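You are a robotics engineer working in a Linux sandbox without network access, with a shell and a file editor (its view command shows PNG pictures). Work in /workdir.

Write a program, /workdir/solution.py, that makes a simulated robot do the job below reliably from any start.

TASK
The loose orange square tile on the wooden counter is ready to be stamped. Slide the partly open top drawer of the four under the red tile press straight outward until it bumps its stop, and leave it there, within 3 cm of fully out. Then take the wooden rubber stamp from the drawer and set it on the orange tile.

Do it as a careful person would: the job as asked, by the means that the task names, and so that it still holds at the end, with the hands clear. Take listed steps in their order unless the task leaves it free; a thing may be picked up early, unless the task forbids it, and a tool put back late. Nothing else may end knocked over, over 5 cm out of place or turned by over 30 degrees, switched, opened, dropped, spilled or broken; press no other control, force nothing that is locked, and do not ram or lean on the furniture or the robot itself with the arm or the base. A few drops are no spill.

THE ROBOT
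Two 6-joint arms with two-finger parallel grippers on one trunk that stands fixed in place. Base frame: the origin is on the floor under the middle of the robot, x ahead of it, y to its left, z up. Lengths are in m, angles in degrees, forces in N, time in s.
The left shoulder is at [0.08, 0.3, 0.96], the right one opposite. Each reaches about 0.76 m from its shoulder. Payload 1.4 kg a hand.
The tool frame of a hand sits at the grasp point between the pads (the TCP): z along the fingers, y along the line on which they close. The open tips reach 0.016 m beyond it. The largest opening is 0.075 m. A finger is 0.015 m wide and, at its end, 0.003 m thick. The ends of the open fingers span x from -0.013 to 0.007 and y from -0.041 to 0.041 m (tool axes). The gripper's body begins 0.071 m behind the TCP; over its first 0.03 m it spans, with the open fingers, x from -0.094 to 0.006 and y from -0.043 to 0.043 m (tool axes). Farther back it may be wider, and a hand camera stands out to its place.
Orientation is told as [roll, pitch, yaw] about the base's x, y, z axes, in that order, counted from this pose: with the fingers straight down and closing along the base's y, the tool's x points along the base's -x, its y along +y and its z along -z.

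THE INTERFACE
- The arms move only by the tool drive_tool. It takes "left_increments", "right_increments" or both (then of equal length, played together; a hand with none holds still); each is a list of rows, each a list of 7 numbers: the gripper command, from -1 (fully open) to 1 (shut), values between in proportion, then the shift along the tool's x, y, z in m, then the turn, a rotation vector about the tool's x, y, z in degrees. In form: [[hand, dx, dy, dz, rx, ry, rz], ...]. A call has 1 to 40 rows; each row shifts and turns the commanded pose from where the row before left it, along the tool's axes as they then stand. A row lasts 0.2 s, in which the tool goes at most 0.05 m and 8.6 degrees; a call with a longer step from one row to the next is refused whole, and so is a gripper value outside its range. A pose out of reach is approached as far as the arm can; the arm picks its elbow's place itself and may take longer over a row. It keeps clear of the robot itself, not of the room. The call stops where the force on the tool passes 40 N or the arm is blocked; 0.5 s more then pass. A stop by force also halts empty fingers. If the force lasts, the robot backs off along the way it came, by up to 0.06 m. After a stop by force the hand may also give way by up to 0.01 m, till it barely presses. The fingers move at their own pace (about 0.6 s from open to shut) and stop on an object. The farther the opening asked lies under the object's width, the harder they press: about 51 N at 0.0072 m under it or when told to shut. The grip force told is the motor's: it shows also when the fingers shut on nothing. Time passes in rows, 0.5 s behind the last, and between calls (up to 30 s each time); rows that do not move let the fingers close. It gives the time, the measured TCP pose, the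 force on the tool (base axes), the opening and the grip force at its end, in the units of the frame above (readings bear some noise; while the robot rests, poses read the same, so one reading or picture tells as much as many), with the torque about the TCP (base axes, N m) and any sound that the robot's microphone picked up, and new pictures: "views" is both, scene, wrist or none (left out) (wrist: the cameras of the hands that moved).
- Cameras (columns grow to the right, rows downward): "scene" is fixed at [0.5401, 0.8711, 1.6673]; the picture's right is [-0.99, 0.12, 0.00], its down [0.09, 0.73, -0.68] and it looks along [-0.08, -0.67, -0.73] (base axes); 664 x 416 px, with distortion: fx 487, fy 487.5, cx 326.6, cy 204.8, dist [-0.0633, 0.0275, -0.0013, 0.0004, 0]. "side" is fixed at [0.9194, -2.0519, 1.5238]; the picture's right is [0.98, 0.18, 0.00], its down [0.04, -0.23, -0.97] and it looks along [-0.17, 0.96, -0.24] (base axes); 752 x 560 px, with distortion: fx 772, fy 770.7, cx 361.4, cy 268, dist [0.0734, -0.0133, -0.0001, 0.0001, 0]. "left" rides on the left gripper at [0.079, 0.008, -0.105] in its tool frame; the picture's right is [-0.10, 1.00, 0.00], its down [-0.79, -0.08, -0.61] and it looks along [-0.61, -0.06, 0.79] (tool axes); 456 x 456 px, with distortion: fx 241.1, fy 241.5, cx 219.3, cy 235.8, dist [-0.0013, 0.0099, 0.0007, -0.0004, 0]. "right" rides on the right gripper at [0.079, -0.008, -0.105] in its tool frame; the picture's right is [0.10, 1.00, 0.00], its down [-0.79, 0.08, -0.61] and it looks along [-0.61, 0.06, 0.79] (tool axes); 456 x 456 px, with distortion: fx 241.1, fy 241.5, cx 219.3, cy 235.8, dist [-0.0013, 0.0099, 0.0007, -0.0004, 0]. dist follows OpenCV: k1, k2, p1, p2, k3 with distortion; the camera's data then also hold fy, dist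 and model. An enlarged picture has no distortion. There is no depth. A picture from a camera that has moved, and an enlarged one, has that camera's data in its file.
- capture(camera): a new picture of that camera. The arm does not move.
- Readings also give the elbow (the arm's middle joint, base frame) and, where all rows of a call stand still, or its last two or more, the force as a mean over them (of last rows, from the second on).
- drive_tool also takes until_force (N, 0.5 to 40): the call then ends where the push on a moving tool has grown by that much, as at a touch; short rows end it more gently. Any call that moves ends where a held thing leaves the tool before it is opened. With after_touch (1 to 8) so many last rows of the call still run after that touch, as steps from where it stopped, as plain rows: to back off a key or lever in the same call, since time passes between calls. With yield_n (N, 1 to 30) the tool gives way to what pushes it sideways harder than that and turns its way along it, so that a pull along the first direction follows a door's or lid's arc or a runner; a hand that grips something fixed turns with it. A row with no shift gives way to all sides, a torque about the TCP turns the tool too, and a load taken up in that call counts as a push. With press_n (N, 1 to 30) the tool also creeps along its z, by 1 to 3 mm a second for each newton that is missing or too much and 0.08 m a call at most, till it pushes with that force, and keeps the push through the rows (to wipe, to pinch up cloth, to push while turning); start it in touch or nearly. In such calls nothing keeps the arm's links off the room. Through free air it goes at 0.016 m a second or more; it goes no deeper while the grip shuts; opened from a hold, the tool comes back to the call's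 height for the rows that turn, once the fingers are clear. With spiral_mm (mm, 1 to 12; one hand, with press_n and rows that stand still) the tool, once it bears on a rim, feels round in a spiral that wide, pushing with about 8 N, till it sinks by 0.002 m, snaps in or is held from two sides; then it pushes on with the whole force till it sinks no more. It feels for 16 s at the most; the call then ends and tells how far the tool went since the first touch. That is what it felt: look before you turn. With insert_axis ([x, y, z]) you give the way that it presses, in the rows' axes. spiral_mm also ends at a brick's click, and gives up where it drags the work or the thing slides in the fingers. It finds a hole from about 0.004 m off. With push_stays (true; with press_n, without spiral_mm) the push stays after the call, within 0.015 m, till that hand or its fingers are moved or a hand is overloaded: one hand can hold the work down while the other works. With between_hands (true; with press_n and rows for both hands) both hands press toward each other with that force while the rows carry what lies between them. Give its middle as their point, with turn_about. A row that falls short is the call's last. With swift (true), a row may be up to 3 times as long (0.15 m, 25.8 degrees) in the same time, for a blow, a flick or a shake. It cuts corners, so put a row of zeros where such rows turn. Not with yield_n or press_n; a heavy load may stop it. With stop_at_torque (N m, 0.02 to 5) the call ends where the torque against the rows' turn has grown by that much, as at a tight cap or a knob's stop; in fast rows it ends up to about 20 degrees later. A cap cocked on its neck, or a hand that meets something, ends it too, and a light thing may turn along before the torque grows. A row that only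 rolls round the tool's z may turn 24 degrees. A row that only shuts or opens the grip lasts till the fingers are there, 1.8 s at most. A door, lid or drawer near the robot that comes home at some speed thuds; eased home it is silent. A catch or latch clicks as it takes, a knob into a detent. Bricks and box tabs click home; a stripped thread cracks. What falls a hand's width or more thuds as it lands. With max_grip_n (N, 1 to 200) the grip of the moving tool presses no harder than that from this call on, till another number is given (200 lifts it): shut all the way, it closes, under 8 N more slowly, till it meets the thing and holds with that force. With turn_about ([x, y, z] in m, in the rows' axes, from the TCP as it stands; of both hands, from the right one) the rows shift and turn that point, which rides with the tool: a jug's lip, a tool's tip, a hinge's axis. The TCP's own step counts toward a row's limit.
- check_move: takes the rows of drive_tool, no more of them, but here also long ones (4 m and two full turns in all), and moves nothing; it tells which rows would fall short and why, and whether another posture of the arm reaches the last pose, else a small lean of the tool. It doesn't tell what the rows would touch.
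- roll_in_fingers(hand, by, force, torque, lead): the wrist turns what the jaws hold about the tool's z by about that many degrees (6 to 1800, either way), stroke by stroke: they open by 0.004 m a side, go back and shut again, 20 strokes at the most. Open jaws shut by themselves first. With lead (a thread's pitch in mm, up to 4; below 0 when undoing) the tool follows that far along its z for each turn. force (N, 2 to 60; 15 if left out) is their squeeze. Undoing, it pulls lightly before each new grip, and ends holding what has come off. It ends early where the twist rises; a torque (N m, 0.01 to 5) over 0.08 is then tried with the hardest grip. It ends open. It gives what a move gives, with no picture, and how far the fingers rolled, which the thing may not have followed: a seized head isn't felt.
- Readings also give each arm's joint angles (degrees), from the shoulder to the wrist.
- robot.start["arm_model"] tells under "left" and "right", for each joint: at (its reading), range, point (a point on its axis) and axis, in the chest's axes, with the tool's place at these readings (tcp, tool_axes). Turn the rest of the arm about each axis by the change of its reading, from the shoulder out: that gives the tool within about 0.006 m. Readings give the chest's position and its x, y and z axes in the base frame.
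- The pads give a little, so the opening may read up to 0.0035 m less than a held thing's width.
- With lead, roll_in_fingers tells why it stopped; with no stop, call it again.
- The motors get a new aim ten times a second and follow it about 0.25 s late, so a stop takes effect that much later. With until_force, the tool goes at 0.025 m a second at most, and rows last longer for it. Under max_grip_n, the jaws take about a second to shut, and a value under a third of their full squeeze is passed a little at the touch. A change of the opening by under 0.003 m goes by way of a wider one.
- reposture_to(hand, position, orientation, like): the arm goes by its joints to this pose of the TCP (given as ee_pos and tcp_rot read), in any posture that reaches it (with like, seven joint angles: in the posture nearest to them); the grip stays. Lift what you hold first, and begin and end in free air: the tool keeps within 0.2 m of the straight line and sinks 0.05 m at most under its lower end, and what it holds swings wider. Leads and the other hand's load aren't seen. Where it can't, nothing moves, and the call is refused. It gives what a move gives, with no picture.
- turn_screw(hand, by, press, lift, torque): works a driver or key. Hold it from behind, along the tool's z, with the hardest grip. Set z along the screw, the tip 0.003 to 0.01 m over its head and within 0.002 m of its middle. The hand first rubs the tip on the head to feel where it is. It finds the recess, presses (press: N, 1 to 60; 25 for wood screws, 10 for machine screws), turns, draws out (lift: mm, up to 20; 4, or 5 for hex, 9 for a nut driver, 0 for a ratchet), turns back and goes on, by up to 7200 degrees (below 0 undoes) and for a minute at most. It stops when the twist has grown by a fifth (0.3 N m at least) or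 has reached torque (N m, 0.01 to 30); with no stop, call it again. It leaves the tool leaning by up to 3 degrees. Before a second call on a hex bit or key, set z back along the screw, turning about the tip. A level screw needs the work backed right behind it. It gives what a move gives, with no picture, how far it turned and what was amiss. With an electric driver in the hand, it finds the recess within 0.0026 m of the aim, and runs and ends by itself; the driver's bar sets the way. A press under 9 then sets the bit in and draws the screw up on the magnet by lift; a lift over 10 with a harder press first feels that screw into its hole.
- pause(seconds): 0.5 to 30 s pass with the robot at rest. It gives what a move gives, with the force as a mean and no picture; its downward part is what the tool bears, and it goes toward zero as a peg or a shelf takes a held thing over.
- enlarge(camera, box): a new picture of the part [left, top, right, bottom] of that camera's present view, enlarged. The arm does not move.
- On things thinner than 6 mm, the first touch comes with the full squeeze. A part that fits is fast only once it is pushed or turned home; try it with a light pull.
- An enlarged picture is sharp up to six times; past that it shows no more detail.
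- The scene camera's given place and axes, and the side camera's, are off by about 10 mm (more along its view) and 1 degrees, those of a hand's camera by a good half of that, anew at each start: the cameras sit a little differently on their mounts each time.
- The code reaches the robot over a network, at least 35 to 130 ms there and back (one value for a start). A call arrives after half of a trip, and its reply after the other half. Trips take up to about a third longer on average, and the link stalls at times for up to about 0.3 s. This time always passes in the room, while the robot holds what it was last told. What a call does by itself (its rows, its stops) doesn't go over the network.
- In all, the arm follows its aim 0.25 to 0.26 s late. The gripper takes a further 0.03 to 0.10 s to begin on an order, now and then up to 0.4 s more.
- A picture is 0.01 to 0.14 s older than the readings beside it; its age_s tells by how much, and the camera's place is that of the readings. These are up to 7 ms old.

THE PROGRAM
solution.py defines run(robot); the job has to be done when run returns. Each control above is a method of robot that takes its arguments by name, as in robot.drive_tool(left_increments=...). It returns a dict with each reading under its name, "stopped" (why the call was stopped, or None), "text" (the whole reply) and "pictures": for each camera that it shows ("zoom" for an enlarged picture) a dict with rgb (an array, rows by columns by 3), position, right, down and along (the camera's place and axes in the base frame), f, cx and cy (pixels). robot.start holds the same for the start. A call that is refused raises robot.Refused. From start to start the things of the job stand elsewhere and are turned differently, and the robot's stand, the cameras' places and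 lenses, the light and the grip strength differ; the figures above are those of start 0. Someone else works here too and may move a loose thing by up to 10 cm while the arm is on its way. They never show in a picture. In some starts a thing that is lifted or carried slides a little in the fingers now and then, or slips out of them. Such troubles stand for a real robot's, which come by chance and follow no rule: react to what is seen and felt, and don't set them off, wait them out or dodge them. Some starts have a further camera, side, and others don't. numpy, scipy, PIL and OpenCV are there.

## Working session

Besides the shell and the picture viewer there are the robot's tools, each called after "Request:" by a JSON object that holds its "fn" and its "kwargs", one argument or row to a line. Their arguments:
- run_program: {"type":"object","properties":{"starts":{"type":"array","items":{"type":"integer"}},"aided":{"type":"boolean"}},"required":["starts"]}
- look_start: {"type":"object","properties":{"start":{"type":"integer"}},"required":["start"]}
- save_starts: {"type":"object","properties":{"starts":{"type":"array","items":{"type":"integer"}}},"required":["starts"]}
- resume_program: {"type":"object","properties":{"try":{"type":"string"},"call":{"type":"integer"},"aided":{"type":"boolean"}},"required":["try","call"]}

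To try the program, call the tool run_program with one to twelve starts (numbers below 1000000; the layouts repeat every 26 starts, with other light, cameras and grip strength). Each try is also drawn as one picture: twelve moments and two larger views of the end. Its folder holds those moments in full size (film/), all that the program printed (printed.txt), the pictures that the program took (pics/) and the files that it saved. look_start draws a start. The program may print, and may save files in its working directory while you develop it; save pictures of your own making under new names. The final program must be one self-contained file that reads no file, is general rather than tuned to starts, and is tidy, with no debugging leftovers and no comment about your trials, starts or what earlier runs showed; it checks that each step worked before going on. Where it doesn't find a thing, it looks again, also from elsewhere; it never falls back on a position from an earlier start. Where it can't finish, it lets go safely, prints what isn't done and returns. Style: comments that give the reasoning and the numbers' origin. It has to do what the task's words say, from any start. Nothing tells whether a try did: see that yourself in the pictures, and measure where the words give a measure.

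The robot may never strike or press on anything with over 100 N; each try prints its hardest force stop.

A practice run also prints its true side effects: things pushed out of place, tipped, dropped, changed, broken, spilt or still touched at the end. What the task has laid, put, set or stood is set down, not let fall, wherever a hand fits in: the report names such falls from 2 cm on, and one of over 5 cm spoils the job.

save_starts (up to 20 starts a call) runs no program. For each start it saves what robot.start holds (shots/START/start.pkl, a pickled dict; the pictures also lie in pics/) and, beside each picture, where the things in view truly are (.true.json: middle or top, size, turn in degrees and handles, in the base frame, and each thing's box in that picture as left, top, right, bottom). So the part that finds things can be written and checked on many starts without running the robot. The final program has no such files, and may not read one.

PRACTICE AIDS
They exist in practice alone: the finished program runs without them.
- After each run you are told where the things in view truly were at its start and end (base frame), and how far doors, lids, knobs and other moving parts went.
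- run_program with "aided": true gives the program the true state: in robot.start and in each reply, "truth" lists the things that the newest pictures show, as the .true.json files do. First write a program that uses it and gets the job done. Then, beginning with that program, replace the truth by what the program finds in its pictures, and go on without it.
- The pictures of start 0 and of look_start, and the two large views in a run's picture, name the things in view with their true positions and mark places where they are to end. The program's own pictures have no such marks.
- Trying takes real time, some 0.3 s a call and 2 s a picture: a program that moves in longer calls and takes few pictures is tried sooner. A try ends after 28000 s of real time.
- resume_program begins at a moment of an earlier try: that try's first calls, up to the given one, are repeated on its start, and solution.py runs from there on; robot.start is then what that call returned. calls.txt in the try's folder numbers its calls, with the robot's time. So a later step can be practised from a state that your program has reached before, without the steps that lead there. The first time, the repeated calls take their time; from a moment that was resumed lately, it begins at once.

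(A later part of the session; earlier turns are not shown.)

```bash
cd /workdir; cat build.sh; wc -l src/*.py; cat src/a_geometry.py src/b_vision.py
```

```text
#!/bin/sh
# ./build.sh [dev]
cd /workdir; cat src/a_geometry.py src/b_vision.py src/c_arm.py src/d_plan.py src/e_job.py > solution.py
[ "$1" = dev ] && cat dev/tail.py >> solution.py
python -m py_compile solution.py
  219 src/a_geometry.py
  461 src/b_vision.py
  252 src/c_arm.py
  222 src/d_plan.py
  424 src/e_job.py
 1578 total
"""Pull the top drawer under the tile press out to its stop and set its stamp on the orange tile.

Everything is found with the two hand cameras. Each picture is matched to the edges of the
furniture, whose shape is known but whose place is not. That gives the hand's true pose, and from
these poses both arms are calibrated as the job goes on, because their readings are off by
degrees. The right hand pulls the drawer. The left hand, on the tile's side, moves the stamp, with
a grip that is searched for, since the stamp may stand right under the edge of the counter.

Poses are (position, axes) in the furniture's frame unless a comment says otherwise: the origin is
on the floor under the middle of the shut top drawer's handle, x points into the cabinet, y to the
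left and z up. Lengths are in metres.
"""
from contextlib import suppress
from itertools import product

import cv2
import numpy as np
from scipy.ndimage import binary_fill_holes, map_coordinates
from scipy.optimize import least_squares, minimize
from scipy.spatial import ConvexHull
from scipy.spatial.transform import Rotation
from scipy.special import expit

INWARD, LEFT, UP = np.eye(3)


class Unfinished(Exception):
    """A step can't be done; the message says why."""


# ---------------------------------------------------------------------------------------- geometry

def turn(vector):
    """Rotation matrices for rotation vectors (radians)."""
    return Rotation.from_rotvec(vector).as_matrix()


def turn_of(axes):
    return Rotation.from_matrix(axes).as_rotvec()


def about(axis, angles):
    return turn(np.multiply.outer(angles, axis))


def rotate(axes, vectors):
    return (axes @ vectors[..., None])[..., 0]


def length(vectors):
    return np.linalg.norm(vectors, axis=-1)


def unit(vectors):
    return vectors / length(vectors)[..., None]


def grid(*values):
    """All combinations of the values, one to a row."""
    return np.stack(np.meshgrid(*values, indexing='ij'), -1).reshape(-1, len(values))


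def steps(limit, step):
    return np.arange(-limit, limit + step / 2, step)


def pointing(azimuth, dip, roll=0):
    """Tool axes for fingers that point this way (degrees); at roll 0 the camera hangs beneath."""
    angles = np.stack(np.broadcast_arrays(azimuth, np.subtract(dip, 90), np.negative(roll)), -1)
    return Rotation.from_euler('ZYZ', angles, degrees=True).as_matrix() @ np.diag([-1, 1, -1])


def hidden(eye, points, boxes):
    """Which points a box hides. Boxes are shrunk by 2 mm, so as not to hide their own edges."""
    sight = points - eye
    sight = np.where(np.abs(sight) < 1e-9, 1e-9, sight)[:, None]
    low, high = (boxes[..., 0] + 0.002 - eye) / sight, (boxes[..., 1] - 0.002 - eye) / sight
    enter, leave = np.minimum(low, high).max(-1), np.maximum(low, high).min(-1)
    return ((enter < leave) & (leave > 0) & (enter < 1)).any(1)


def box_distance(points, box):
    """Distance of points from a box, negative inside it."""
    box = np.asarray(box, points.dtype)
    x, y, z = (np.maximum(low - points[..., i], points[..., i] - high)
               for i, (low, high) in enumerate(box))
    outside = np.sqrt(np.maximum(x, 0) ** 2 + np.maximum(y, 0) ** 2 + np.maximum(z, 0) ** 2)
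    return outside + np.minimum(np.maximum(np.maximum(x, y), z), 0)


# ---------------------------------------------------------------------------- shapes of the things
# All sizes were measured in pictures from the hand cameras, to about a millimetre. A box is given
# by its ranges in x, y and z; the top drawer's parts are given as they stand when it is shut.

COUNTER_Z, FLOOR_Z, HANDLE_Z = 0.91, 0.759, 0.796       # counter top, drawer floor, top handle
TRAVEL = 0.475                                          # the runners' length from shut to the stop
FACE_X, HALF_WIDTH = 0.0396, 0.2573                     # the drawer fronts
TILE_SIDE, TILE_Z = 0.11, COUNTER_Z + 0.011

COUNTER = ((-0.0014, 0.62), (-1.5, 0.2806), (0.8715, COUNTER_Z))
PRESS_BASE = ((0.1226, 0.3792), (-0.0347, 0.132), (COUNTER_Z, 0.9248))
PRESS_HEAD = ((0.1723, 0.3433), (0.0272, 0.0804), (1.0776, 1.1281))
DRAWER_FRONT = ((FACE_X, 0.0568), (-HALF_WIDTH, HALF_WIDTH), (0.7282, 0.8674))
FIXED_BOXES = np.array([
    COUNTER, PRESS_BASE, PRESS_HEAD,
    ((0.303, 0.3433), (0.0272, 0.0804), (0.9248, 1.0776)),              # the press's column
    ((FACE_X, 0.62), (-1.5, 0.2792), (0.1645, 0.7282)),                 # below the top drawer
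    ((FACE_X, 0.62), (-1.5, -HALF_WIDTH), (0.7282, 0.8715)),            # to its right
    ((0.0568, 0.62), (HALF_WIDTH, 0.2792), (0.7282, 0.8715))])          # to its left
DRAWER_BOXES = np.array([
    DRAWER_FRONT,
    ((0.0568, 0.54), (0.2154, 0.2279), (0.745, 0.8374)),                # side walls
    ((0.0568, 0.54), (-0.2279, -0.2154), (0.745, 0.8374)),
    ((0.54, 0.554), (-0.2279, 0.2279), (0.745, 0.8374)),                # back wall
    ((0.0568, 0.54), (-0.2279, 0.2279), (0.745, FLOOR_Z))])
# Round parts of the press and the tile on its base, boxed generously; only for keeping clear.
PRESS_PARTS = np.array([
    ((0.13, 0.37), (-0.03, 0.127), (COUNTER_Z, 0.94)),
    ((0.14, 0.26), (-0.008, 0.112), (0.98, 1.005)),
    ((0.168, 0.4), (-0.02, 0.082), (COUNTER_Z, 1.4))])


def line(x, y, z):
    """The two ends of an edge along the one coordinate that is given as a range."""
    return np.array([np.broadcast_to(value, 2) for value in (x, y, z)]).T


def panel(x, y, z):
    return [line(x, side, z) for side in y] + [line(x, y, level) for level in z]


def box_edges(x, y, z):
    return panel(x[0], y, z) + panel(x[1], y, z) + [line(x, a, b) for a in y for b in z]


FIXED_EDGES = np.array([
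    *(line(-0.0014, (-0.7, 0.2806), z) for z in COUNTER[2]),
    *(line(COUNTER[0], 0.2806, z) for z in COUNTER[2]),
    line(-0.0014, 0.2806, COUNTER[2]),
    *(line(FACE_X, y, (0.1645, 0.7282)) for y in (0.2792, HALF_WIDTH, -0.2593, -0.633)),
    # The three lower drawers: seams, sunk panels and handles; then the door beside them.
    *(line(FACE_X, (-HALF_WIDTH, HALF_WIDTH), z) for z in (0.5818, 0.4488, 0.1645)),
    *panel(FACE_X, (-0.2217, 0.2217), (0.4829, 0.5483)),
    *panel(FACE_X, (-0.1983, 0.1983), (0.2307, 0.385)),
    *(line(0, (-0.104, 0.104), z) for z in (0.6537, 0.5121, 0.411)),
    *panel(FACE_X, (-0.559, -0.3286), (0.2425, 0.6577)),
    *box_edges(*PRESS_BASE), *box_edges(*PRESS_HEAD),
    *(line(x, y, (0.9248, 1.0776)) for x in (0.303, 0.3433) for y in PRESS_HEAD[1])])
DRAWER_EDGES = np.array([
    *box_edges(*DRAWER_FRONT),
    *panel(FACE_X, (-0.2217, 0.2217), (0.7662, 0.8313)),
    line(0, (-0.104, 0.104), HANDLE_Z),
    *(line((0.0568, 0.54), y, 0.8374) for y in (0.2154, 0.2279, -0.2154, -0.2279)),
    *(line((0.0568, 0.54), y, FLOOR_Z) for y in (0.2154, -0.2154)),
    *panel(0.54, (-0.2154, 0.2154), (FLOOR_Z, 0.8374))])


def furniture_boxes(opening):
    return np.vstack([FIXED_BOXES, DRAWER_BOXES - opening * INWARD[:, None]])


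def furniture_edges(opening):
    return np.vstack([FIXED_EDGES, DRAWER_EDGES - opening * INWARD])


def turned_part(*rings):
    """Points on a turned piece of wood, from (height, radius) pairs."""
    angles = np.linspace(0, 2 * np.pi, 20, endpoint=False)
    return np.array([(r * np.cos(a), r * np.sin(a), z) for z, r in rings for a in angles])


# The stamp, from the middle of its foot: a block with a pear-shaped knob, widest at KNOB. The block
# is 0.05 by 0.028; its bevels and the dark rubber make it look a little smaller.
KNOB, KNOB_RADIUS = 0.056 * UP, 0.013
STAMP_BLOCK = grid([-0.024, 0.024], [-0.012, 0.012], [0.003, 0.017])
STAMP_NECK = turned_part((0.017, 0.0075), (0.036, 0.005))
STAMP_HEAD = turned_part((0.036, 0.005), (KNOB[2], KNOB_RADIUS), (0.0675, 0.0105), (0.071, 0))
STAMP_POINTS = np.vstack([grid([-0.025, 0.025], [-0.014, 0.014], [0, 0.017]), STAMP_HEAD[20:60:5]])
# It can rest on its foot, on a long side, or on a short end with the knob sunk by 17 degrees.
STAMP_RESTS = (np.eye(3), about(INWARD, np.radians(90)), about(LEFT, np.radians(107)))

# A finger's outline as its camera sees it (tool axes, y counted outward from the pad).
FINGER_OUTLINE = np.array([
    (-0.04, 0, -0.0284), (-0.03, 0, -0.0163), (-0.018, 0, 0.0024), (-0.011, 0, 0.0104),
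    (-0.004, 0, 0.016), (0.005, 0.0015, 0.016), (0.006, 0.0028, 0.01), (0.006, 0.0063, -0.01),
    (0.006, 0.0142, -0.03)])


def wire(corners, spacing):
    """Points along the edges and face diagonals of the convex body with these corners."""
    corners = np.array(corners, float)
    pairs = {tuple(sorted((face[i], face[i - 1])))
             for face in ConvexHull(corners).simplices for i in range(3)}
    points = np.vstack([
        np.linspace(corners[a], corners[b], int(length(corners[a] - corners[b]) / spacing) + 2)
        for a, b in sorted(pairs)])
    return points[np.unique(np.round(points / 0.005), axis=0, return_index=True)[1]]


# For keeping clear, a finger is three convex pieces between these cross-sections.
FINGER_TIP = [(0.005, 0, 0.016), (0.005, 0.002, 0.016), (-0.005, 0.001, 0.016)]
FINGER_WAIST = [(-0.025, 0, -0.008), (-0.025, 0.004, -0.008), (0.006, 0.006, -0.01),
                (0.006, 0, -0.01)]
FINGER_SHOULDER = [(-0.045, 0, -0.033), (-0.045, 0.012, -0.033), (-0.045, 0.022, -0.05),
                   (0.006, 0.022, -0.05), (0.006, 0, -0.05)]
FINGER = np.vstack([
    wire(FINGER_TIP + FINGER_WAIST, 0.012), wire(FINGER_WAIST + FINGER_SHOULDER, 0.012),
    wire([*FINGER_SHOULDER, *grid([-0.088], [0, 0.022], [-0.05, -0.066])], 0.02)])
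PALM = wire(grid([-0.094, 0.006], [-0.046, 0.046], [-0.06, -0.09]), 0.02)
# Balls (x, y, z, radius) for the gripper's motor, the camera's rod and the camera.
HAND_BALLS = np.array([*((-0.044, 0, z, 0.032) for z in np.arange(-0.2, -0.09, 0.02)),
                       *((x, 0, -0.12, 0.007) for x in np.arange(-0.01, 0.08, 0.015)),
                       (0.087, 0, -0.115, 0.021)])


def both_fingers(points, width):
    one = points + width / 2 * LEFT
    return np.stack([one * [1, -1, 1], one])


# ---------------------------------------------------------------------------------------- pictures

def sample(image, pixels):
    return map_coordinates(image, [pixels[..., 1], pixels[..., 0]], order=1, output=float)


def disc(size):
    return cv2.getStructuringElement(cv2.MORPH_ELLIPSE, (size, size))


class View:
    """A hand camera's picture without its distortion.

    eye and axes, the camera's pose in the furniture's frame, are filled in once they are known.
    """

    def __init__(self, picture, width):
        self.focal = np.array([picture['f'], picture.get('fy', picture['f'])], float)
        self.centre = np.array([picture['cx'], picture['cy']], float)
        self.size = np.array(picture['rgb'].shape[1::-1])
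        lens = np.vstack([np.c_[np.diag(self.focal), self.centre], UP])
        source = cv2.initUndistortRectifyMap(
            lens, np.array(picture.get('dist', np.zeros(5)), float), None, lens,
            tuple(map(int, self.size)), cv2.CV_32FC2)[0]
        self.rgb = cv2.remap(np.ascontiguousarray(picture['rgb']), source, None, cv2.INTER_CUBIC,
                             borderMode=cv2.BORDER_REPLICATE)
        self.free = ((source > 2) & (source < self.size - 3)).all(-1).astype(np.float32)
        self.width = width
        self.eye = self.axes = None
        self.cast = np.zeros(2)     # what this camera and the lamps add to every tint

    def pixels(self, points):
        """Where points, given in the camera's frame, show."""
        return points[..., :2] / np.maximum(points[..., 2:], 1e-3) * self.focal + self.centre

    def project(self, points):
        return self.pixels((points - self.eye) @ self.axes)

    def rays(self, pixels):
        flat = (pixels - self.centre) / self.focal
        return unit(np.concatenate([flat, np.ones_like(flat[..., :1])], -1))

    def mask_hand(self, mount, mount_axes):
        """Take what the camera's own fingers and palm cover out of the usable part."""
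        finger = np.vstack([FINGER_OUTLINE, grid([-0.06, 0.008], [0, 0.023], [-0.05, -0.068])])
        palm = grid([-0.09, 0.008], [-0.05, 0.05], [-0.055, -0.09])
        covered = np.zeros(self.free.shape, np.uint8)
        for part in (*both_fingers(finger, self.width), palm):
            corners = np.clip(self.pixels((part - mount) @ mount_axes), -3000, 3000)
            cv2.fillConvexPoly(covered, cv2.convexHull(corners.astype(np.int32)), 1)
        covered[int(self.pixels(([0.008, 0, -0.072] - mount) @ mount_axes)[1]):] = 1
        self.free[cv2.dilate(covered, np.ones((7, 7), np.uint8)) > 0] = 0

    def sees(self, points, boxes):
        return (sample(self.free, self.project(points)) > 0.9) & ~hidden(self.eye, points, boxes)

    def tints(self):
        """log(red/green) and log(green/blue) of each pixel: as shown, and of the light itself.

        The pictures are gamma coded, and up to 4 % of white is taken off all three channels. So
        dark things are shown in deep colours, while the light's own tint is alike in sun and shade.
        """
        shown = cv2.GaussianBlur(self.rgb.astype(np.float32), (0, 0), 0.6)
        light = (shown / 269 + 0.052) ** 2.4
        least = np.minimum(light.min(2, keepdims=True), 0.04)
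        light += 0.4 * np.sqrt(least) - least
        return -np.diff(np.log(shown + 4)) - self.cast / 2.25, -np.diff(np.log(light)) - self.cast


def find_mount(views, mount, mount_axes):
    """The camera's true place in the tool frame, from the outline of the dark, open fingers.

    Only the fingers are dark in all of the views. The told place can be 15 mm off.
    """
    bright = np.max([cv2.GaussianBlur(v.rgb.max(2).astype(np.float32), (0, 0), 0.7)
                     for v in views], 0)
    third = len(bright) // 3
    bright = np.clip((bright - np.percentile(bright[third:2 * third], 5)) / 100, 0, 1)
    along = np.linspace(0, len(FINGER_OUTLINE) - 1, 33)
    outline = np.array([np.interp(along, range(len(c)), c) for c in FINGER_OUTLINE.T]).T
    outline = both_fingers(outline, views[0].width)

    def contrast(places):
        pixels = views[0].pixels((outline - np.atleast_2d(places)[:, None, None]) @ mount_axes)
        outward = unit(np.gradient(pixels, axis=2))[..., ::-1] * [[[-1.5, 1.5]], [[1.5, -1.5]]]
        return (sample(bright, pixels + outward) - sample(bright, pixels - outward)).mean((1, 2))

    places = mount + grid(steps(0.02, 0.002), steps(0.016, 0.001), steps(0.026, 0.002))
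    best = places[contrast(places).argmax()]
    fit = minimize(lambda place: -contrast(place)[0], best, method='Nelder-Mead',
                   options={'initial_simplex': best + 0.001 * np.eye(4, 3), 'xatol': 1e-4})
    # A true outline has a contrast of 0.6 or more on this scale.
< truncated lines 325-424 >
...ges(view, edges, boxes, doubt):
    """Lay the edges on the picture by moving view.eye, good to doubt, and view.axes a little.

    Returns the mean edge strength, or 0 where too few edges show.
    """
    maps, guess, axes = edge_maps(view), view.eye, view.axes
    points, runs, owners = edge_points(view, guess, edges, boxes)
    # An edge can be mistaken for the wood's grain, so the fewer show, the more the guess counts.
    shown = (np.bincount(owners) >= 4).sum()
    if shown < 6:
        return 0.0
    firmness = 0.05 / shown / doubt ** 2
    shifts = grid(*[steps(1.6 * doubt, 0.4 * doubt)] * 3)
    coarse = edge_strength(view, blurred(maps, 2), points, runs, guess + shifts, axes).mean(1)
    shift = shifts[(coarse - 2 * firmness * length(shifts) ** 2).argmax()]
    maps = blurred(maps, 1.2)

    def pose(x):        # a unit of x moves the edges by about a pixel
        return guess + shift + 0.002 * x[:3], turn(0.004 * x[3:]) @ axes

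    def strength(x):
        return edge_strength(view, maps, points, runs, *pose(x)).mean()

    def cost(x):
        return firmness * length(pose(x)[0] - guess) ** 2 + 5e-4 * x[3:] @ x[3:] - strength(x)

    x = minimize(cost, np.zeros(6), options={'eps': 0.02, 'maxiter': 30, 'gtol': 1e-4}).x
    view.eye, view.axes = pose(x)
    return strength(x)


def find_opening(view, openings):
    """Which of the openings the top drawer shows, or None if it doesn't show clearly."""
    maps = blurred(edge_maps(view), 1.5)
    # Only edges across the runners move in the picture.
    edges = DRAWER_EDGES[DRAWER_EDGES[:, 0, 0] == DRAWER_EDGES[:, 1, 0]]
    evidence = []
    for opening in openings:
        boxes = furniture_boxes(opening)
        points, runs, _ = edge_points(view, view.eye, edges - opening * INWARD, boxes)
        evidence.append((edge_strength(view, maps, points, runs, view.eye, view.axes) - 0.2).sum())
    return openings[np.argmax(evidence)] if max(evidence) > 10 else None


# ------------------------------------------------------------------ finding the tile and the stamp
# Tints under white light, to about 0.05:   counter       tile          stamp's block its knob
#   of the light                            (0.36, 0.42)  (0.83, 0.7)   (0.61, 1.1)   (1.02, 1.1)
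#   as shown, where well lit                (0.18, 0.22)  (0.44, 0.48)  (0.33, 0.9)   (0.61, 1.8)
# The ruler has less red than the block; the press and the pencil have more than the knob.

def colour_cast(view, boxes):
    """How far this camera's tints are from those under white light, going by the counter."""
    points = grid(np.arange(0.01, 0.6, 0.01), np.arange(-0.3, 0.28, 0.01), [COUNTER_Z])
    pixels = view.project(points[view.sees(points, boxes)]).astype(int)
    if len(pixels) < 500:
        return None
    return np.median(view.tints()[1][pixels[:, 1], pixels[:, 0]], 0) - [0.36, 0.42]


def within(values, low, high, softness=0.03):
    return expit((values - low) / softness) * expit((high - values) / softness)


class Colours:
    """How much each pixel of a view looks like each thing, from 0 to 1."""

    def __init__(self, view):
        self.shown, light = view.tints()
        red, yellow = np.moveaxis(light, -1, 0)
        self.block = expit((yellow - red - 0.22) / 0.04) * within(red, 0.46, 1) * within(yellow, 0.85, 3)
        self.orange = within(red, 0.66, 1.3) * within(yellow, 0.52, 3) * (1 - self.block)
        self.tile = self.orange * within(yellow, 0.52, 0.93)
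        press = expit((red - yellow - 0.4) / 0.04) * expit((red - 0.8) / 0.04)
        # The knob has the tile's hue and glints; what sets it off is that it is dark.
        red, yellow = np.moveaxis(self.shown, -1, 0)
        self.stamp = expit((yellow - red - 0.25) / 0.05) * within(red, 0.2, 0.85) * (1 - press)


def find_tile(view, boxes):
    """The pose of the middle of the tile's top, or None.

    The counter is redrawn from above, and a square that is orange inside and not orange around
    is tried at each place and turn. What the hand, the press or the stamp hide counts for nothing.
    """
    cell = 0.0025
    xs, ys = np.arange(-0.06, 0.62, cell), np.arange(-0.5, 0.34, cell)
    colours, orange, seen = Colours(view), 1, 1
    # A place is in the tile only if it looks orange both on the counter and at the tile's height.
    for level in (COUNTER_Z, TILE_Z):
        points = grid(xs, ys, [level])
        pixels = view.project(points)
        orange = np.minimum(orange, sample(colours.orange, pixels))
        seen = np.minimum(seen, view.sees(points, boxes) * (1 - sample(colours.block, pixels)))
    seen *= unit(view.eye - points)[:, 2] > 0.22        # a glancing view smears the outline
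    orange, seen = (a.reshape(len(xs), -1).astype(np.float32) for a in (orange * seen, seen))
    offsets = grid(steps(0.1, cell), steps(0.1, cell))
    turns, fits = about(UP, np.radians(np.arange(0, 90, 3))), []
    for axes in turns:
        reach = np.abs(offsets @ axes[:2, :2]).max(1).reshape(81, 81) - TILE_SIDE / 2
        inside, rim = (m / m.sum() for m in (reach < 0, (reach > 0.003) & (reach < 0.018)))
        fits.append(cv2.filter2D(2 * orange - seen, -1, inside - 0.5 * rim,
                                 borderType=cv2.BORDER_CONSTANT).ravel())
    fits = np.array(fits)
    # The whole tile with its surroundings would score 1.5. A third of it will do, if all the
    # places that fit nearly as well lie close together.
    near = points[fits.max(0) > fits.max() - 0.04]
    middle = near.mean(0)
    tile = middle, turns[fits.max(1).argmax()]
    inside = inside_tile(points, tile) > 0
    if (fits.max() < 0.4 or length(near - middle).max() > 0.012
            or orange.ravel()[inside].sum() < 0.8 * seen.ravel()[inside].sum()):
        return None
    return tile


class StampMatch:
    """Compares the stamp's outline with the picture around one point, redrawn at 1.5 mm a cell."""
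    CELLS, CELL = 110, 0.0015

    def __init__(self, view, colours, middle, boxes, level, tile):
        self.eye, distance = view.eye, length(middle - view.eye)
        ahead = (middle - view.eye) / distance
        right = unit(np.cross(view.axes[:, 1], ahead))
        self.axes = np.c_[right, np.cross(ahead, right), ahead]
        self.focal = distance / self.CELL
        cells = np.indices((self.CELLS, self.CELLS)).T.reshape(-1, 2) - self.CELLS / 2
        rays = np.c_[cells / self.focal, np.ones(len(cells))] @ self.axes.T
        # Nothing beneath the surface at level, which the stamp is on or over, can hide it.
        depth = np.minimum(distance, abs(view.eye[2] - level - 0.005) / np.maximum(-rays[:, 2], 1e-6))
        points = view.eye + rays * depth[:, None]
        self.seen = view.sees(points, boxes).reshape(self.CELLS, -1, 1).astype(np.float32)
        pixels = view.project(points).reshape(self.CELLS, -1, 2)
        tint = np.dstack([sample(layer, pixels) for layer in np.moveaxis(colours.shown, -1, 0)])
        tint = np.minimum(tint, 0.8)
        likeness, block, orange, clay = (sample(layer, pixels)[..., None] for layer in (
            colours.stamp, colours.block, colours.orange, colours.tile))
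        # The shaded sides of the press's base and the shade on the tile can't be told from the knob,
        # so cells that look like them, with them behind, count for nothing.
        on_base = hidden(view.eye, view.eye + 2 * rays, np.add([PRESS_BASE], [-0.008, 0.008]))
        self.seen[on_base.reshape(block.shape) & (np.maximum(likeness, orange) > 0.2) & (block < 0.5)] = 0
        behind = view.eye + rays * ((view.eye[2] - TILE_Z) / np.maximum(-rays[:, 2:], 1e-6))
        clay = (clay > 0.3) & (inside_tile(behind, tile).reshape(clay.shape) > -0.015 if tile else False)
        self.seen[clay & (likeness > 0.2)] = 0
        # Blur and glints eat into what surely is the stamp, so the cells around that count by how
        # far their tint has gone from the background's toward the stamp's.
        sure = binary_fill_holes((likeness * self.seen)[..., 0] > 0.5)[..., None] * self.seen
        around = cv2.dilate(sure, disc(11))[..., None]

        def spread(where, cells):
            weight = cv2.GaussianBlur(where, (0, 0), cells)[..., None]
            return cv2.GaussianBlur(tint * where, (0, 0), cells) / (weight + 1e-9)

        behind, stamp = spread(self.seen * (1 - around), 5), spread(sure, 2)
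        share = ((tint - behind) * (stamp - behind)).sum(-1) / (length(stamp - behind) ** 2 + 1e-4)
        covered = expit((share - 0.45) / 0.1) * (around * np.maximum(self.seen * ~clay, sure))[..., 0]
        knob = expit((np.where(share > 0.8, tint[..., 0], stamp[..., 0]) - 0.46) / 0.03)
        self.block = (block * self.seen)[..., 0]
        self.picture = np.dstack([covered, covered * knob * (1 - self.block)])

    def draw(self, foot, axes):
        """Two layers: the cells that the stamp covers, and those in which its knob shows."""
        canvas = np.zeros((3 * self.CELLS, 3 * self.CELLS, 2), np.uint8)
        parts = [(STAMP_BLOCK, (255, 0)), (STAMP_NECK, (255, 255)), (STAMP_HEAD, (255, 255))]
        from_below = (self.eye - foot) @ axes[:, 2] < STAMP_BLOCK[:, 2].max()
        for points, colour in parts[::-1] if from_below else parts:
            local = (points @ axes.T + foot - self.eye) @ self.axes
            cells = local[:, :2] / np.maximum(local[:, 2:], 0.01) * self.focal + self.CELLS / 2
            corners = cv2.convexHull(np.round((3 * cells + 1) * 16).astype(np.int32))
            cv2.fillConvexPoly(canvas, corners, colour, shift=4)
        return cv2.resize(canvas, self.seen.shape[:2], interpolation=cv2.INTER_AREA) / 255

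    def overlap(self, foot, axes):
        """Intersection over union of the drawing and of what the picture shows near it."""
        drawn = self.draw(foot, axes)
        near = cv2.dilate(drawn[..., 0], np.ones((11, 11)))[..., None]
        shown = drawn * self.seen
        union = np.maximum(shown, self.picture * near).sum()
        return np.minimum(shown, self.picture).sum() / max(union, 0.45 * drawn.sum(), 1)

    def block_area(self, foot, axes):
        """The area of the drawn block that shows the block's colour."""
        drawn = self.draw(foot, axes)
        return ((drawn[..., 0] - drawn[..., 1]) * self.block).sum() * self.CELL ** 2

    def fit(self, foot, axes, shifts, turns):
        """The overlap and the pose nearby that fits best.

        shifts and turns (about the knob) are the ways it can move, each as long as it is in doubt.
        """
        def pose(x):
            turned = turn(x[len(shifts):] @ turns) @ axes
            return foot + (axes - turned) @ KNOB + x[:len(shifts)] @ shifts, turned

        def misfit(x, blur):
            difference = self.draw(*pose(x)) * self.seen - self.picture
            return cv2.GaussianBlur(difference, (0, 0), blur)[::2, ::2].ravel()

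        nudges = np.diag(np.r_[0.001 / length(shifts), 0.04 / length(turns)])
        x, prior = np.zeros(len(nudges)), 0.1 * np.eye(len(nudges))
        for blur in (4, 4, 3, 2, 2, 1.2, 1.2, 1.2):
            slopes = np.array([(misfit(x + n, blur) - misfit(x - n, blur)) / (2 * n.sum())
                               for n in nudges])
            x -= np.linalg.solve(slopes @ slopes.T + prior, slopes @ misfit(x, blur) + prior @ x)
        return self.overlap(*pose(x)), pose(x)


def supports(opening):
    """The surfaces that the stamp can rest on, as (height, x range, y range)."""
    return [(FLOOR_Z, (0.0568 - opening, 0.54 - opening), (-0.2154, 0.2154)),
            (COUNTER_Z, *COUNTER[:2]), (0.93, *PRESS_BASE[:2])]


def inside_tile(points, tile):
    """How far inside the tile's rim points are, seen from above."""
    return TILE_SIDE / 2 - np.abs((points - tile[0]) @ tile[1])[..., :2].max(-1)


def stamp_guesses(view, colours, opening, tile):
    """For each patch of the block's colour and each way to rest there: the stamp at all turns."""
    mask = cv2.morphologyEx((colours.block * view.free > 0.5).astype(np.uint8), cv2.MORPH_OPEN, disc(3))
    _, _, stats, pixels = cv2.connectedComponentsWithStats(mask)
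    areas, spins = stats[:, cv2.CC_STAT_AREA], about(UP, np.radians(np.arange(0, 360, 15)))
    patches = 1 + np.argsort(-areas[1:])[:5]
    for patch, (level, xs, ys), rest in product(patches, supports(opening), STAMP_RESTS):
        ray = view.axes @ view.rays(pixels[patch])
        height = 0.01 * rest[2, 2] - (STAMP_POINTS @ rest[2]).min()      # of the block's middle
        distance = (level + height - view.eye[2]) / min(ray[2], -1e-6)
        if tile and level == COUNTER_Z:
            nearer = distance + (TILE_Z - level) / min(ray[2], -1e-6)
            distance = nearer if inside_tile(view.eye + nearer * ray, tile) > -0.005 else distance
        middle = view.eye + distance * ray
        # The block shows 5 to 18 square centimetres, less if it is partly hidden.
        if (distance > 0.05 and 1.5e-4 < areas[patch] * (distance / view.focal[0]) ** 2 < 25e-4
                and box_distance(middle, (xs, ys, (0, 2))) < 0.02):
            yield [(middle - 0.01 * axes[:, 2], axes) for axes in spins @ rest]


def find_stamp(view, opening, tile, last):
    """The pose of the stamp's foot where it stands or lies on the furniture, or None.

    Its last pose is tried too, since from close by the knob may hide the block.
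    """
    colours = Colours(view)
    found = [(0.68, None)]      # the stamp overlaps by 0.75 or more, other wooden things by 0.6
    for poses in [[last]] * bool(last) + list(stamp_guesses(view, colours, opening, tile)):
        middle = np.mean([foot + 0.035 * axes[:, 2] for foot, axes in poses], 0)
        level = (poses[0][0][2] + STAMP_POINTS @ poses[0][1][2]).min()
        match = StampMatch(view, colours, middle, furniture_boxes(opening), level, tile)
        overlaps = [match.overlap(*pose) for pose in poses]
        if max(overlaps) > 0.35:
            found.append(match.fit(*poses[np.argmax(overlaps)], 0.02 * np.eye(2, 3), UP[None]))
    return max(found, key=lambda one: one[0])[1]


def follow_held_stamp(view, stamp, closing, opening, tile):
    """The pose of the held stamp, which may have slid or swung in the fingers from where it was."""
    foot, axes = stamp
    knob = foot + axes @ KNOB
    match = StampMatch(view, Colours(view), (foot + knob) / 2, furniture_boxes(opening),
                       foot[2] - 0.02, tile)
    best = max(match.overlap(foot, axes), 0.72), stamp
    least_area = max(match.block_area(foot, axes), 2e-4)
    # It swings most easily about the line on which the pads close. The round knob fits at any swing,
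    # so a new pose is believed only if it fits clearly better and the block is seen in it.
    for swung in about(closing, np.radians([0, -25, 25, -50, 50])) @ axes:
        fit = match.fit(knob - swung @ KNOB, swung, 0.004 * match.axes.T[:2], 0.3 * np.eye(3))
        if fit[0] > best[0] + 0.03 and match.block_area(*fit[1]) > least_area:
            best = fit
    return best[1]
```

```bash
cd /workdir; sed -n 100,212p src/b_vision.py
```

```text
    """The camera's axes that make the most straight edges run along x, y or z.

    The search tries the guess turned by each of turns; doubt (radians) is how good the guess is.
    """
    found = [np.zeros((0, 2, 2))]
    for grey in (cv2.cvtColor(view.rgb, cv2.COLOR_RGB2GRAY), view.rgb[..., 2].copy()):
        grey = cv2.resize(grey, None, fx=2, fy=2, interpolation=cv2.INTER_CUBIC)
        ends = cv2.createLineSegmentDetector(cv2.LSD_REFINE_STD, 0.6, 0.6, 1.0).detect(grey)[0]
        if ends is not None:
            found.append(ends.reshape(-1, 2, 2) / 2 - 0.25)
    ends = np.vstack(found)
    sizes = length(ends[:, 0] - ends[:, 1])
    keep = (sizes > 14) & (sample(view.free, np.linspace(ends[:, 0], ends[:, 1], 7)).mean(0) > 0.6)
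    if keep.sum() < 4:
        return guess
    rays, sizes = view.rays(ends[keep]), sizes[keep]
    normals, middles = unit(np.cross(rays[:, 0], rays[:, 1])), unit(rays.sum(1))

    def misses(axes):
        """The angle by which each edge misses the vanishing point of each axis."""
        return np.abs(axes @ normals.T) / np.sqrt(np.maximum(1 - (axes @ middles.T) ** 2, 0.05))

    tried = turns @ guess
    votes = np.exp(-0.5 * (misses(tried).min(1) / 0.025) ** 2) @ sizes
    axes = tried[(votes - 10 * (length(turn_of(turns)) / doubt) ** 2).argmax()]
    for tolerance in (0.03, 0.02, 0.015, 0.01, 0.01, 0.007, 0.007, 0.007):
        miss = misses(axes)
        weights = sizes ** 2 * np.exp(-0.5 * (miss.min(0) / (tolerance + 0.25 / sizes)) ** 2)
        planes, directions = normals @ axes.T, np.eye(3)[miss.argmin(0)]
        slopes = np.cross(planes, directions)
        pull = (slopes.T * weights) @ (planes * directions).sum(1)
        pull += turn_of(axes @ guess.T) / doubt ** 2
        stiffness = (slopes.T * weights) @ slopes + np.eye(3) * (50 + doubt ** -2)
        axes = turn(-np.linalg.solve(stiffness, pull)) @ axes
    return axes


def edge_maps(view):
    """For x, y and z: how clearly an edge runs along that axis at each pixel, from 0 to 1."""
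    logs = cv2.GaussianBlur(np.log(view.rgb.astype(np.float32) + 25), (0, 0), 0.7)
    dx, dy = cv2.Sobel(logs, -1, 1, 0) / 8, cv2.Sobel(logs, -1, 0, 1) / 8
    pixels = np.indices(view.size).T
    maps = []
    for axis in view.axes:
        run = unit(axis[:2] * view.focal + (view.centre - pixels) * axis[2] + 1e-9)
        x, y = run[..., :1], run[..., 1:]
        across = np.maximum(np.abs(dy * x - dx * y) - 1.5 * np.abs(dx * x + dy * y), 0).max(2)
        maps.append(across / (across + 0.025) * view.free)
    return np.array(maps, np.float32)


def blurred(maps, pixels):
    return np.array([cv2.GaussianBlur(one, (0, 0), pixels) for one in maps])


def edge_points(view, eye, edges, boxes):
    """Points six pixels apart on the edges that show from eye, with each one's axis and edge."""
    spans = edges[:, 1] - edges[:, 0]
    points = edges[:, :1] + np.linspace(0, 1, 601)[1::2, None] * spans[:, None]
    pixels = view.pixels((points - eye) @ view.axes)
    marks = np.cumsum(np.minimum(length(np.gradient(pixels, axis=1)), 6), 1) // 6
    edge, step = np.nonzero(np.diff(marks, prepend=0) > 0)
    points, keep = points[edge, step], sample(view.free, pixels[edge, step]) > 0.9
    # An edge that barely shows past a nearer one would be matched to that one, which is stronger.
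    for shift in 0.012 * np.vstack([np.eye(3), -np.eye(3)]):
        keep[keep] = ~hidden(eye + shift, points[keep], boxes)
    return points[keep], np.abs(spans).argmax(1)[edge[keep]], edge[keep]


def edge_strength(view, maps, points, runs, eyes, axes, order=1):
    pixels = view.pixels((points - eyes[..., None, :]) @ axes)
    where = [np.broadcast_to(runs, pixels.shape[:-1]), pixels[..., 1], pixels[..., 0]]
    return map_coordinates(maps, where, order=order)


def search_eye(view, cells):
    """The camera's place, given its axes, in one of the 0.1 m wide cells with these middles.

    Returns the evidence and the place. Each point of an edge counts for the edge strength beyond
    0.2, which is what a point gets by chance.
    """
    maps = blurred(edge_maps(view), 2.5)
    boxes = furniture_boxes(TRAVEL / 4)
    near = grid(np.arange(-0.045, 0.05, 0.01), np.arange(-0.045, 0.05, 0.01), steps(0.016, 0.008))
    best = (-np.inf, cells[0])
    for cell in cells:
        points, runs, _ = edge_points(view, cell, FIXED_EDGES, boxes)
        evidence = (edge_strength(view, maps, points, runs, cell + near, view.axes, 0) - 0.2).sum(1)
        if evidence.max() > best[0]:
            best = (evidence.max(), cell + near[evidence.argmax()])
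    return best


def fit_edges(view, edges, boxes, doubt):
    """Lay the edges on the picture by moving view.eye, good to doubt, and view.axes a little.

    Returns the mean edge strength, or 0 where too few edges show.
    """
    maps, guess, axes = edge_maps(view), view.eye, view.axes
    points, runs, owners = edge_points(view, guess, edges, boxes)
    # An edge can be mistaken for the wood's grain, so the fewer show, the more the guess counts.
    shown = (np.bincount(owners) >= 4).sum()
    if shown < 6:
        return 0.0
    firmness = 0.05 / shown / doubt ** 2
    shifts = grid(*[steps(1.6 * doubt, 0.4 * doubt)] * 3)
    coarse = edge_strength(view, blurred(maps, 2), points, runs, guess + shifts, axes).mean(1)
    shift = shifts[(coarse - 2 * firmness * length(shifts) ** 2).argmax()]
    maps = blurred(maps, 1.2)

    def pose(x):        # a unit of x moves the edges by about a pixel
        return guess + shift + 0.002 * x[:3], turn(0.004 * x[3:]) @ axes
```

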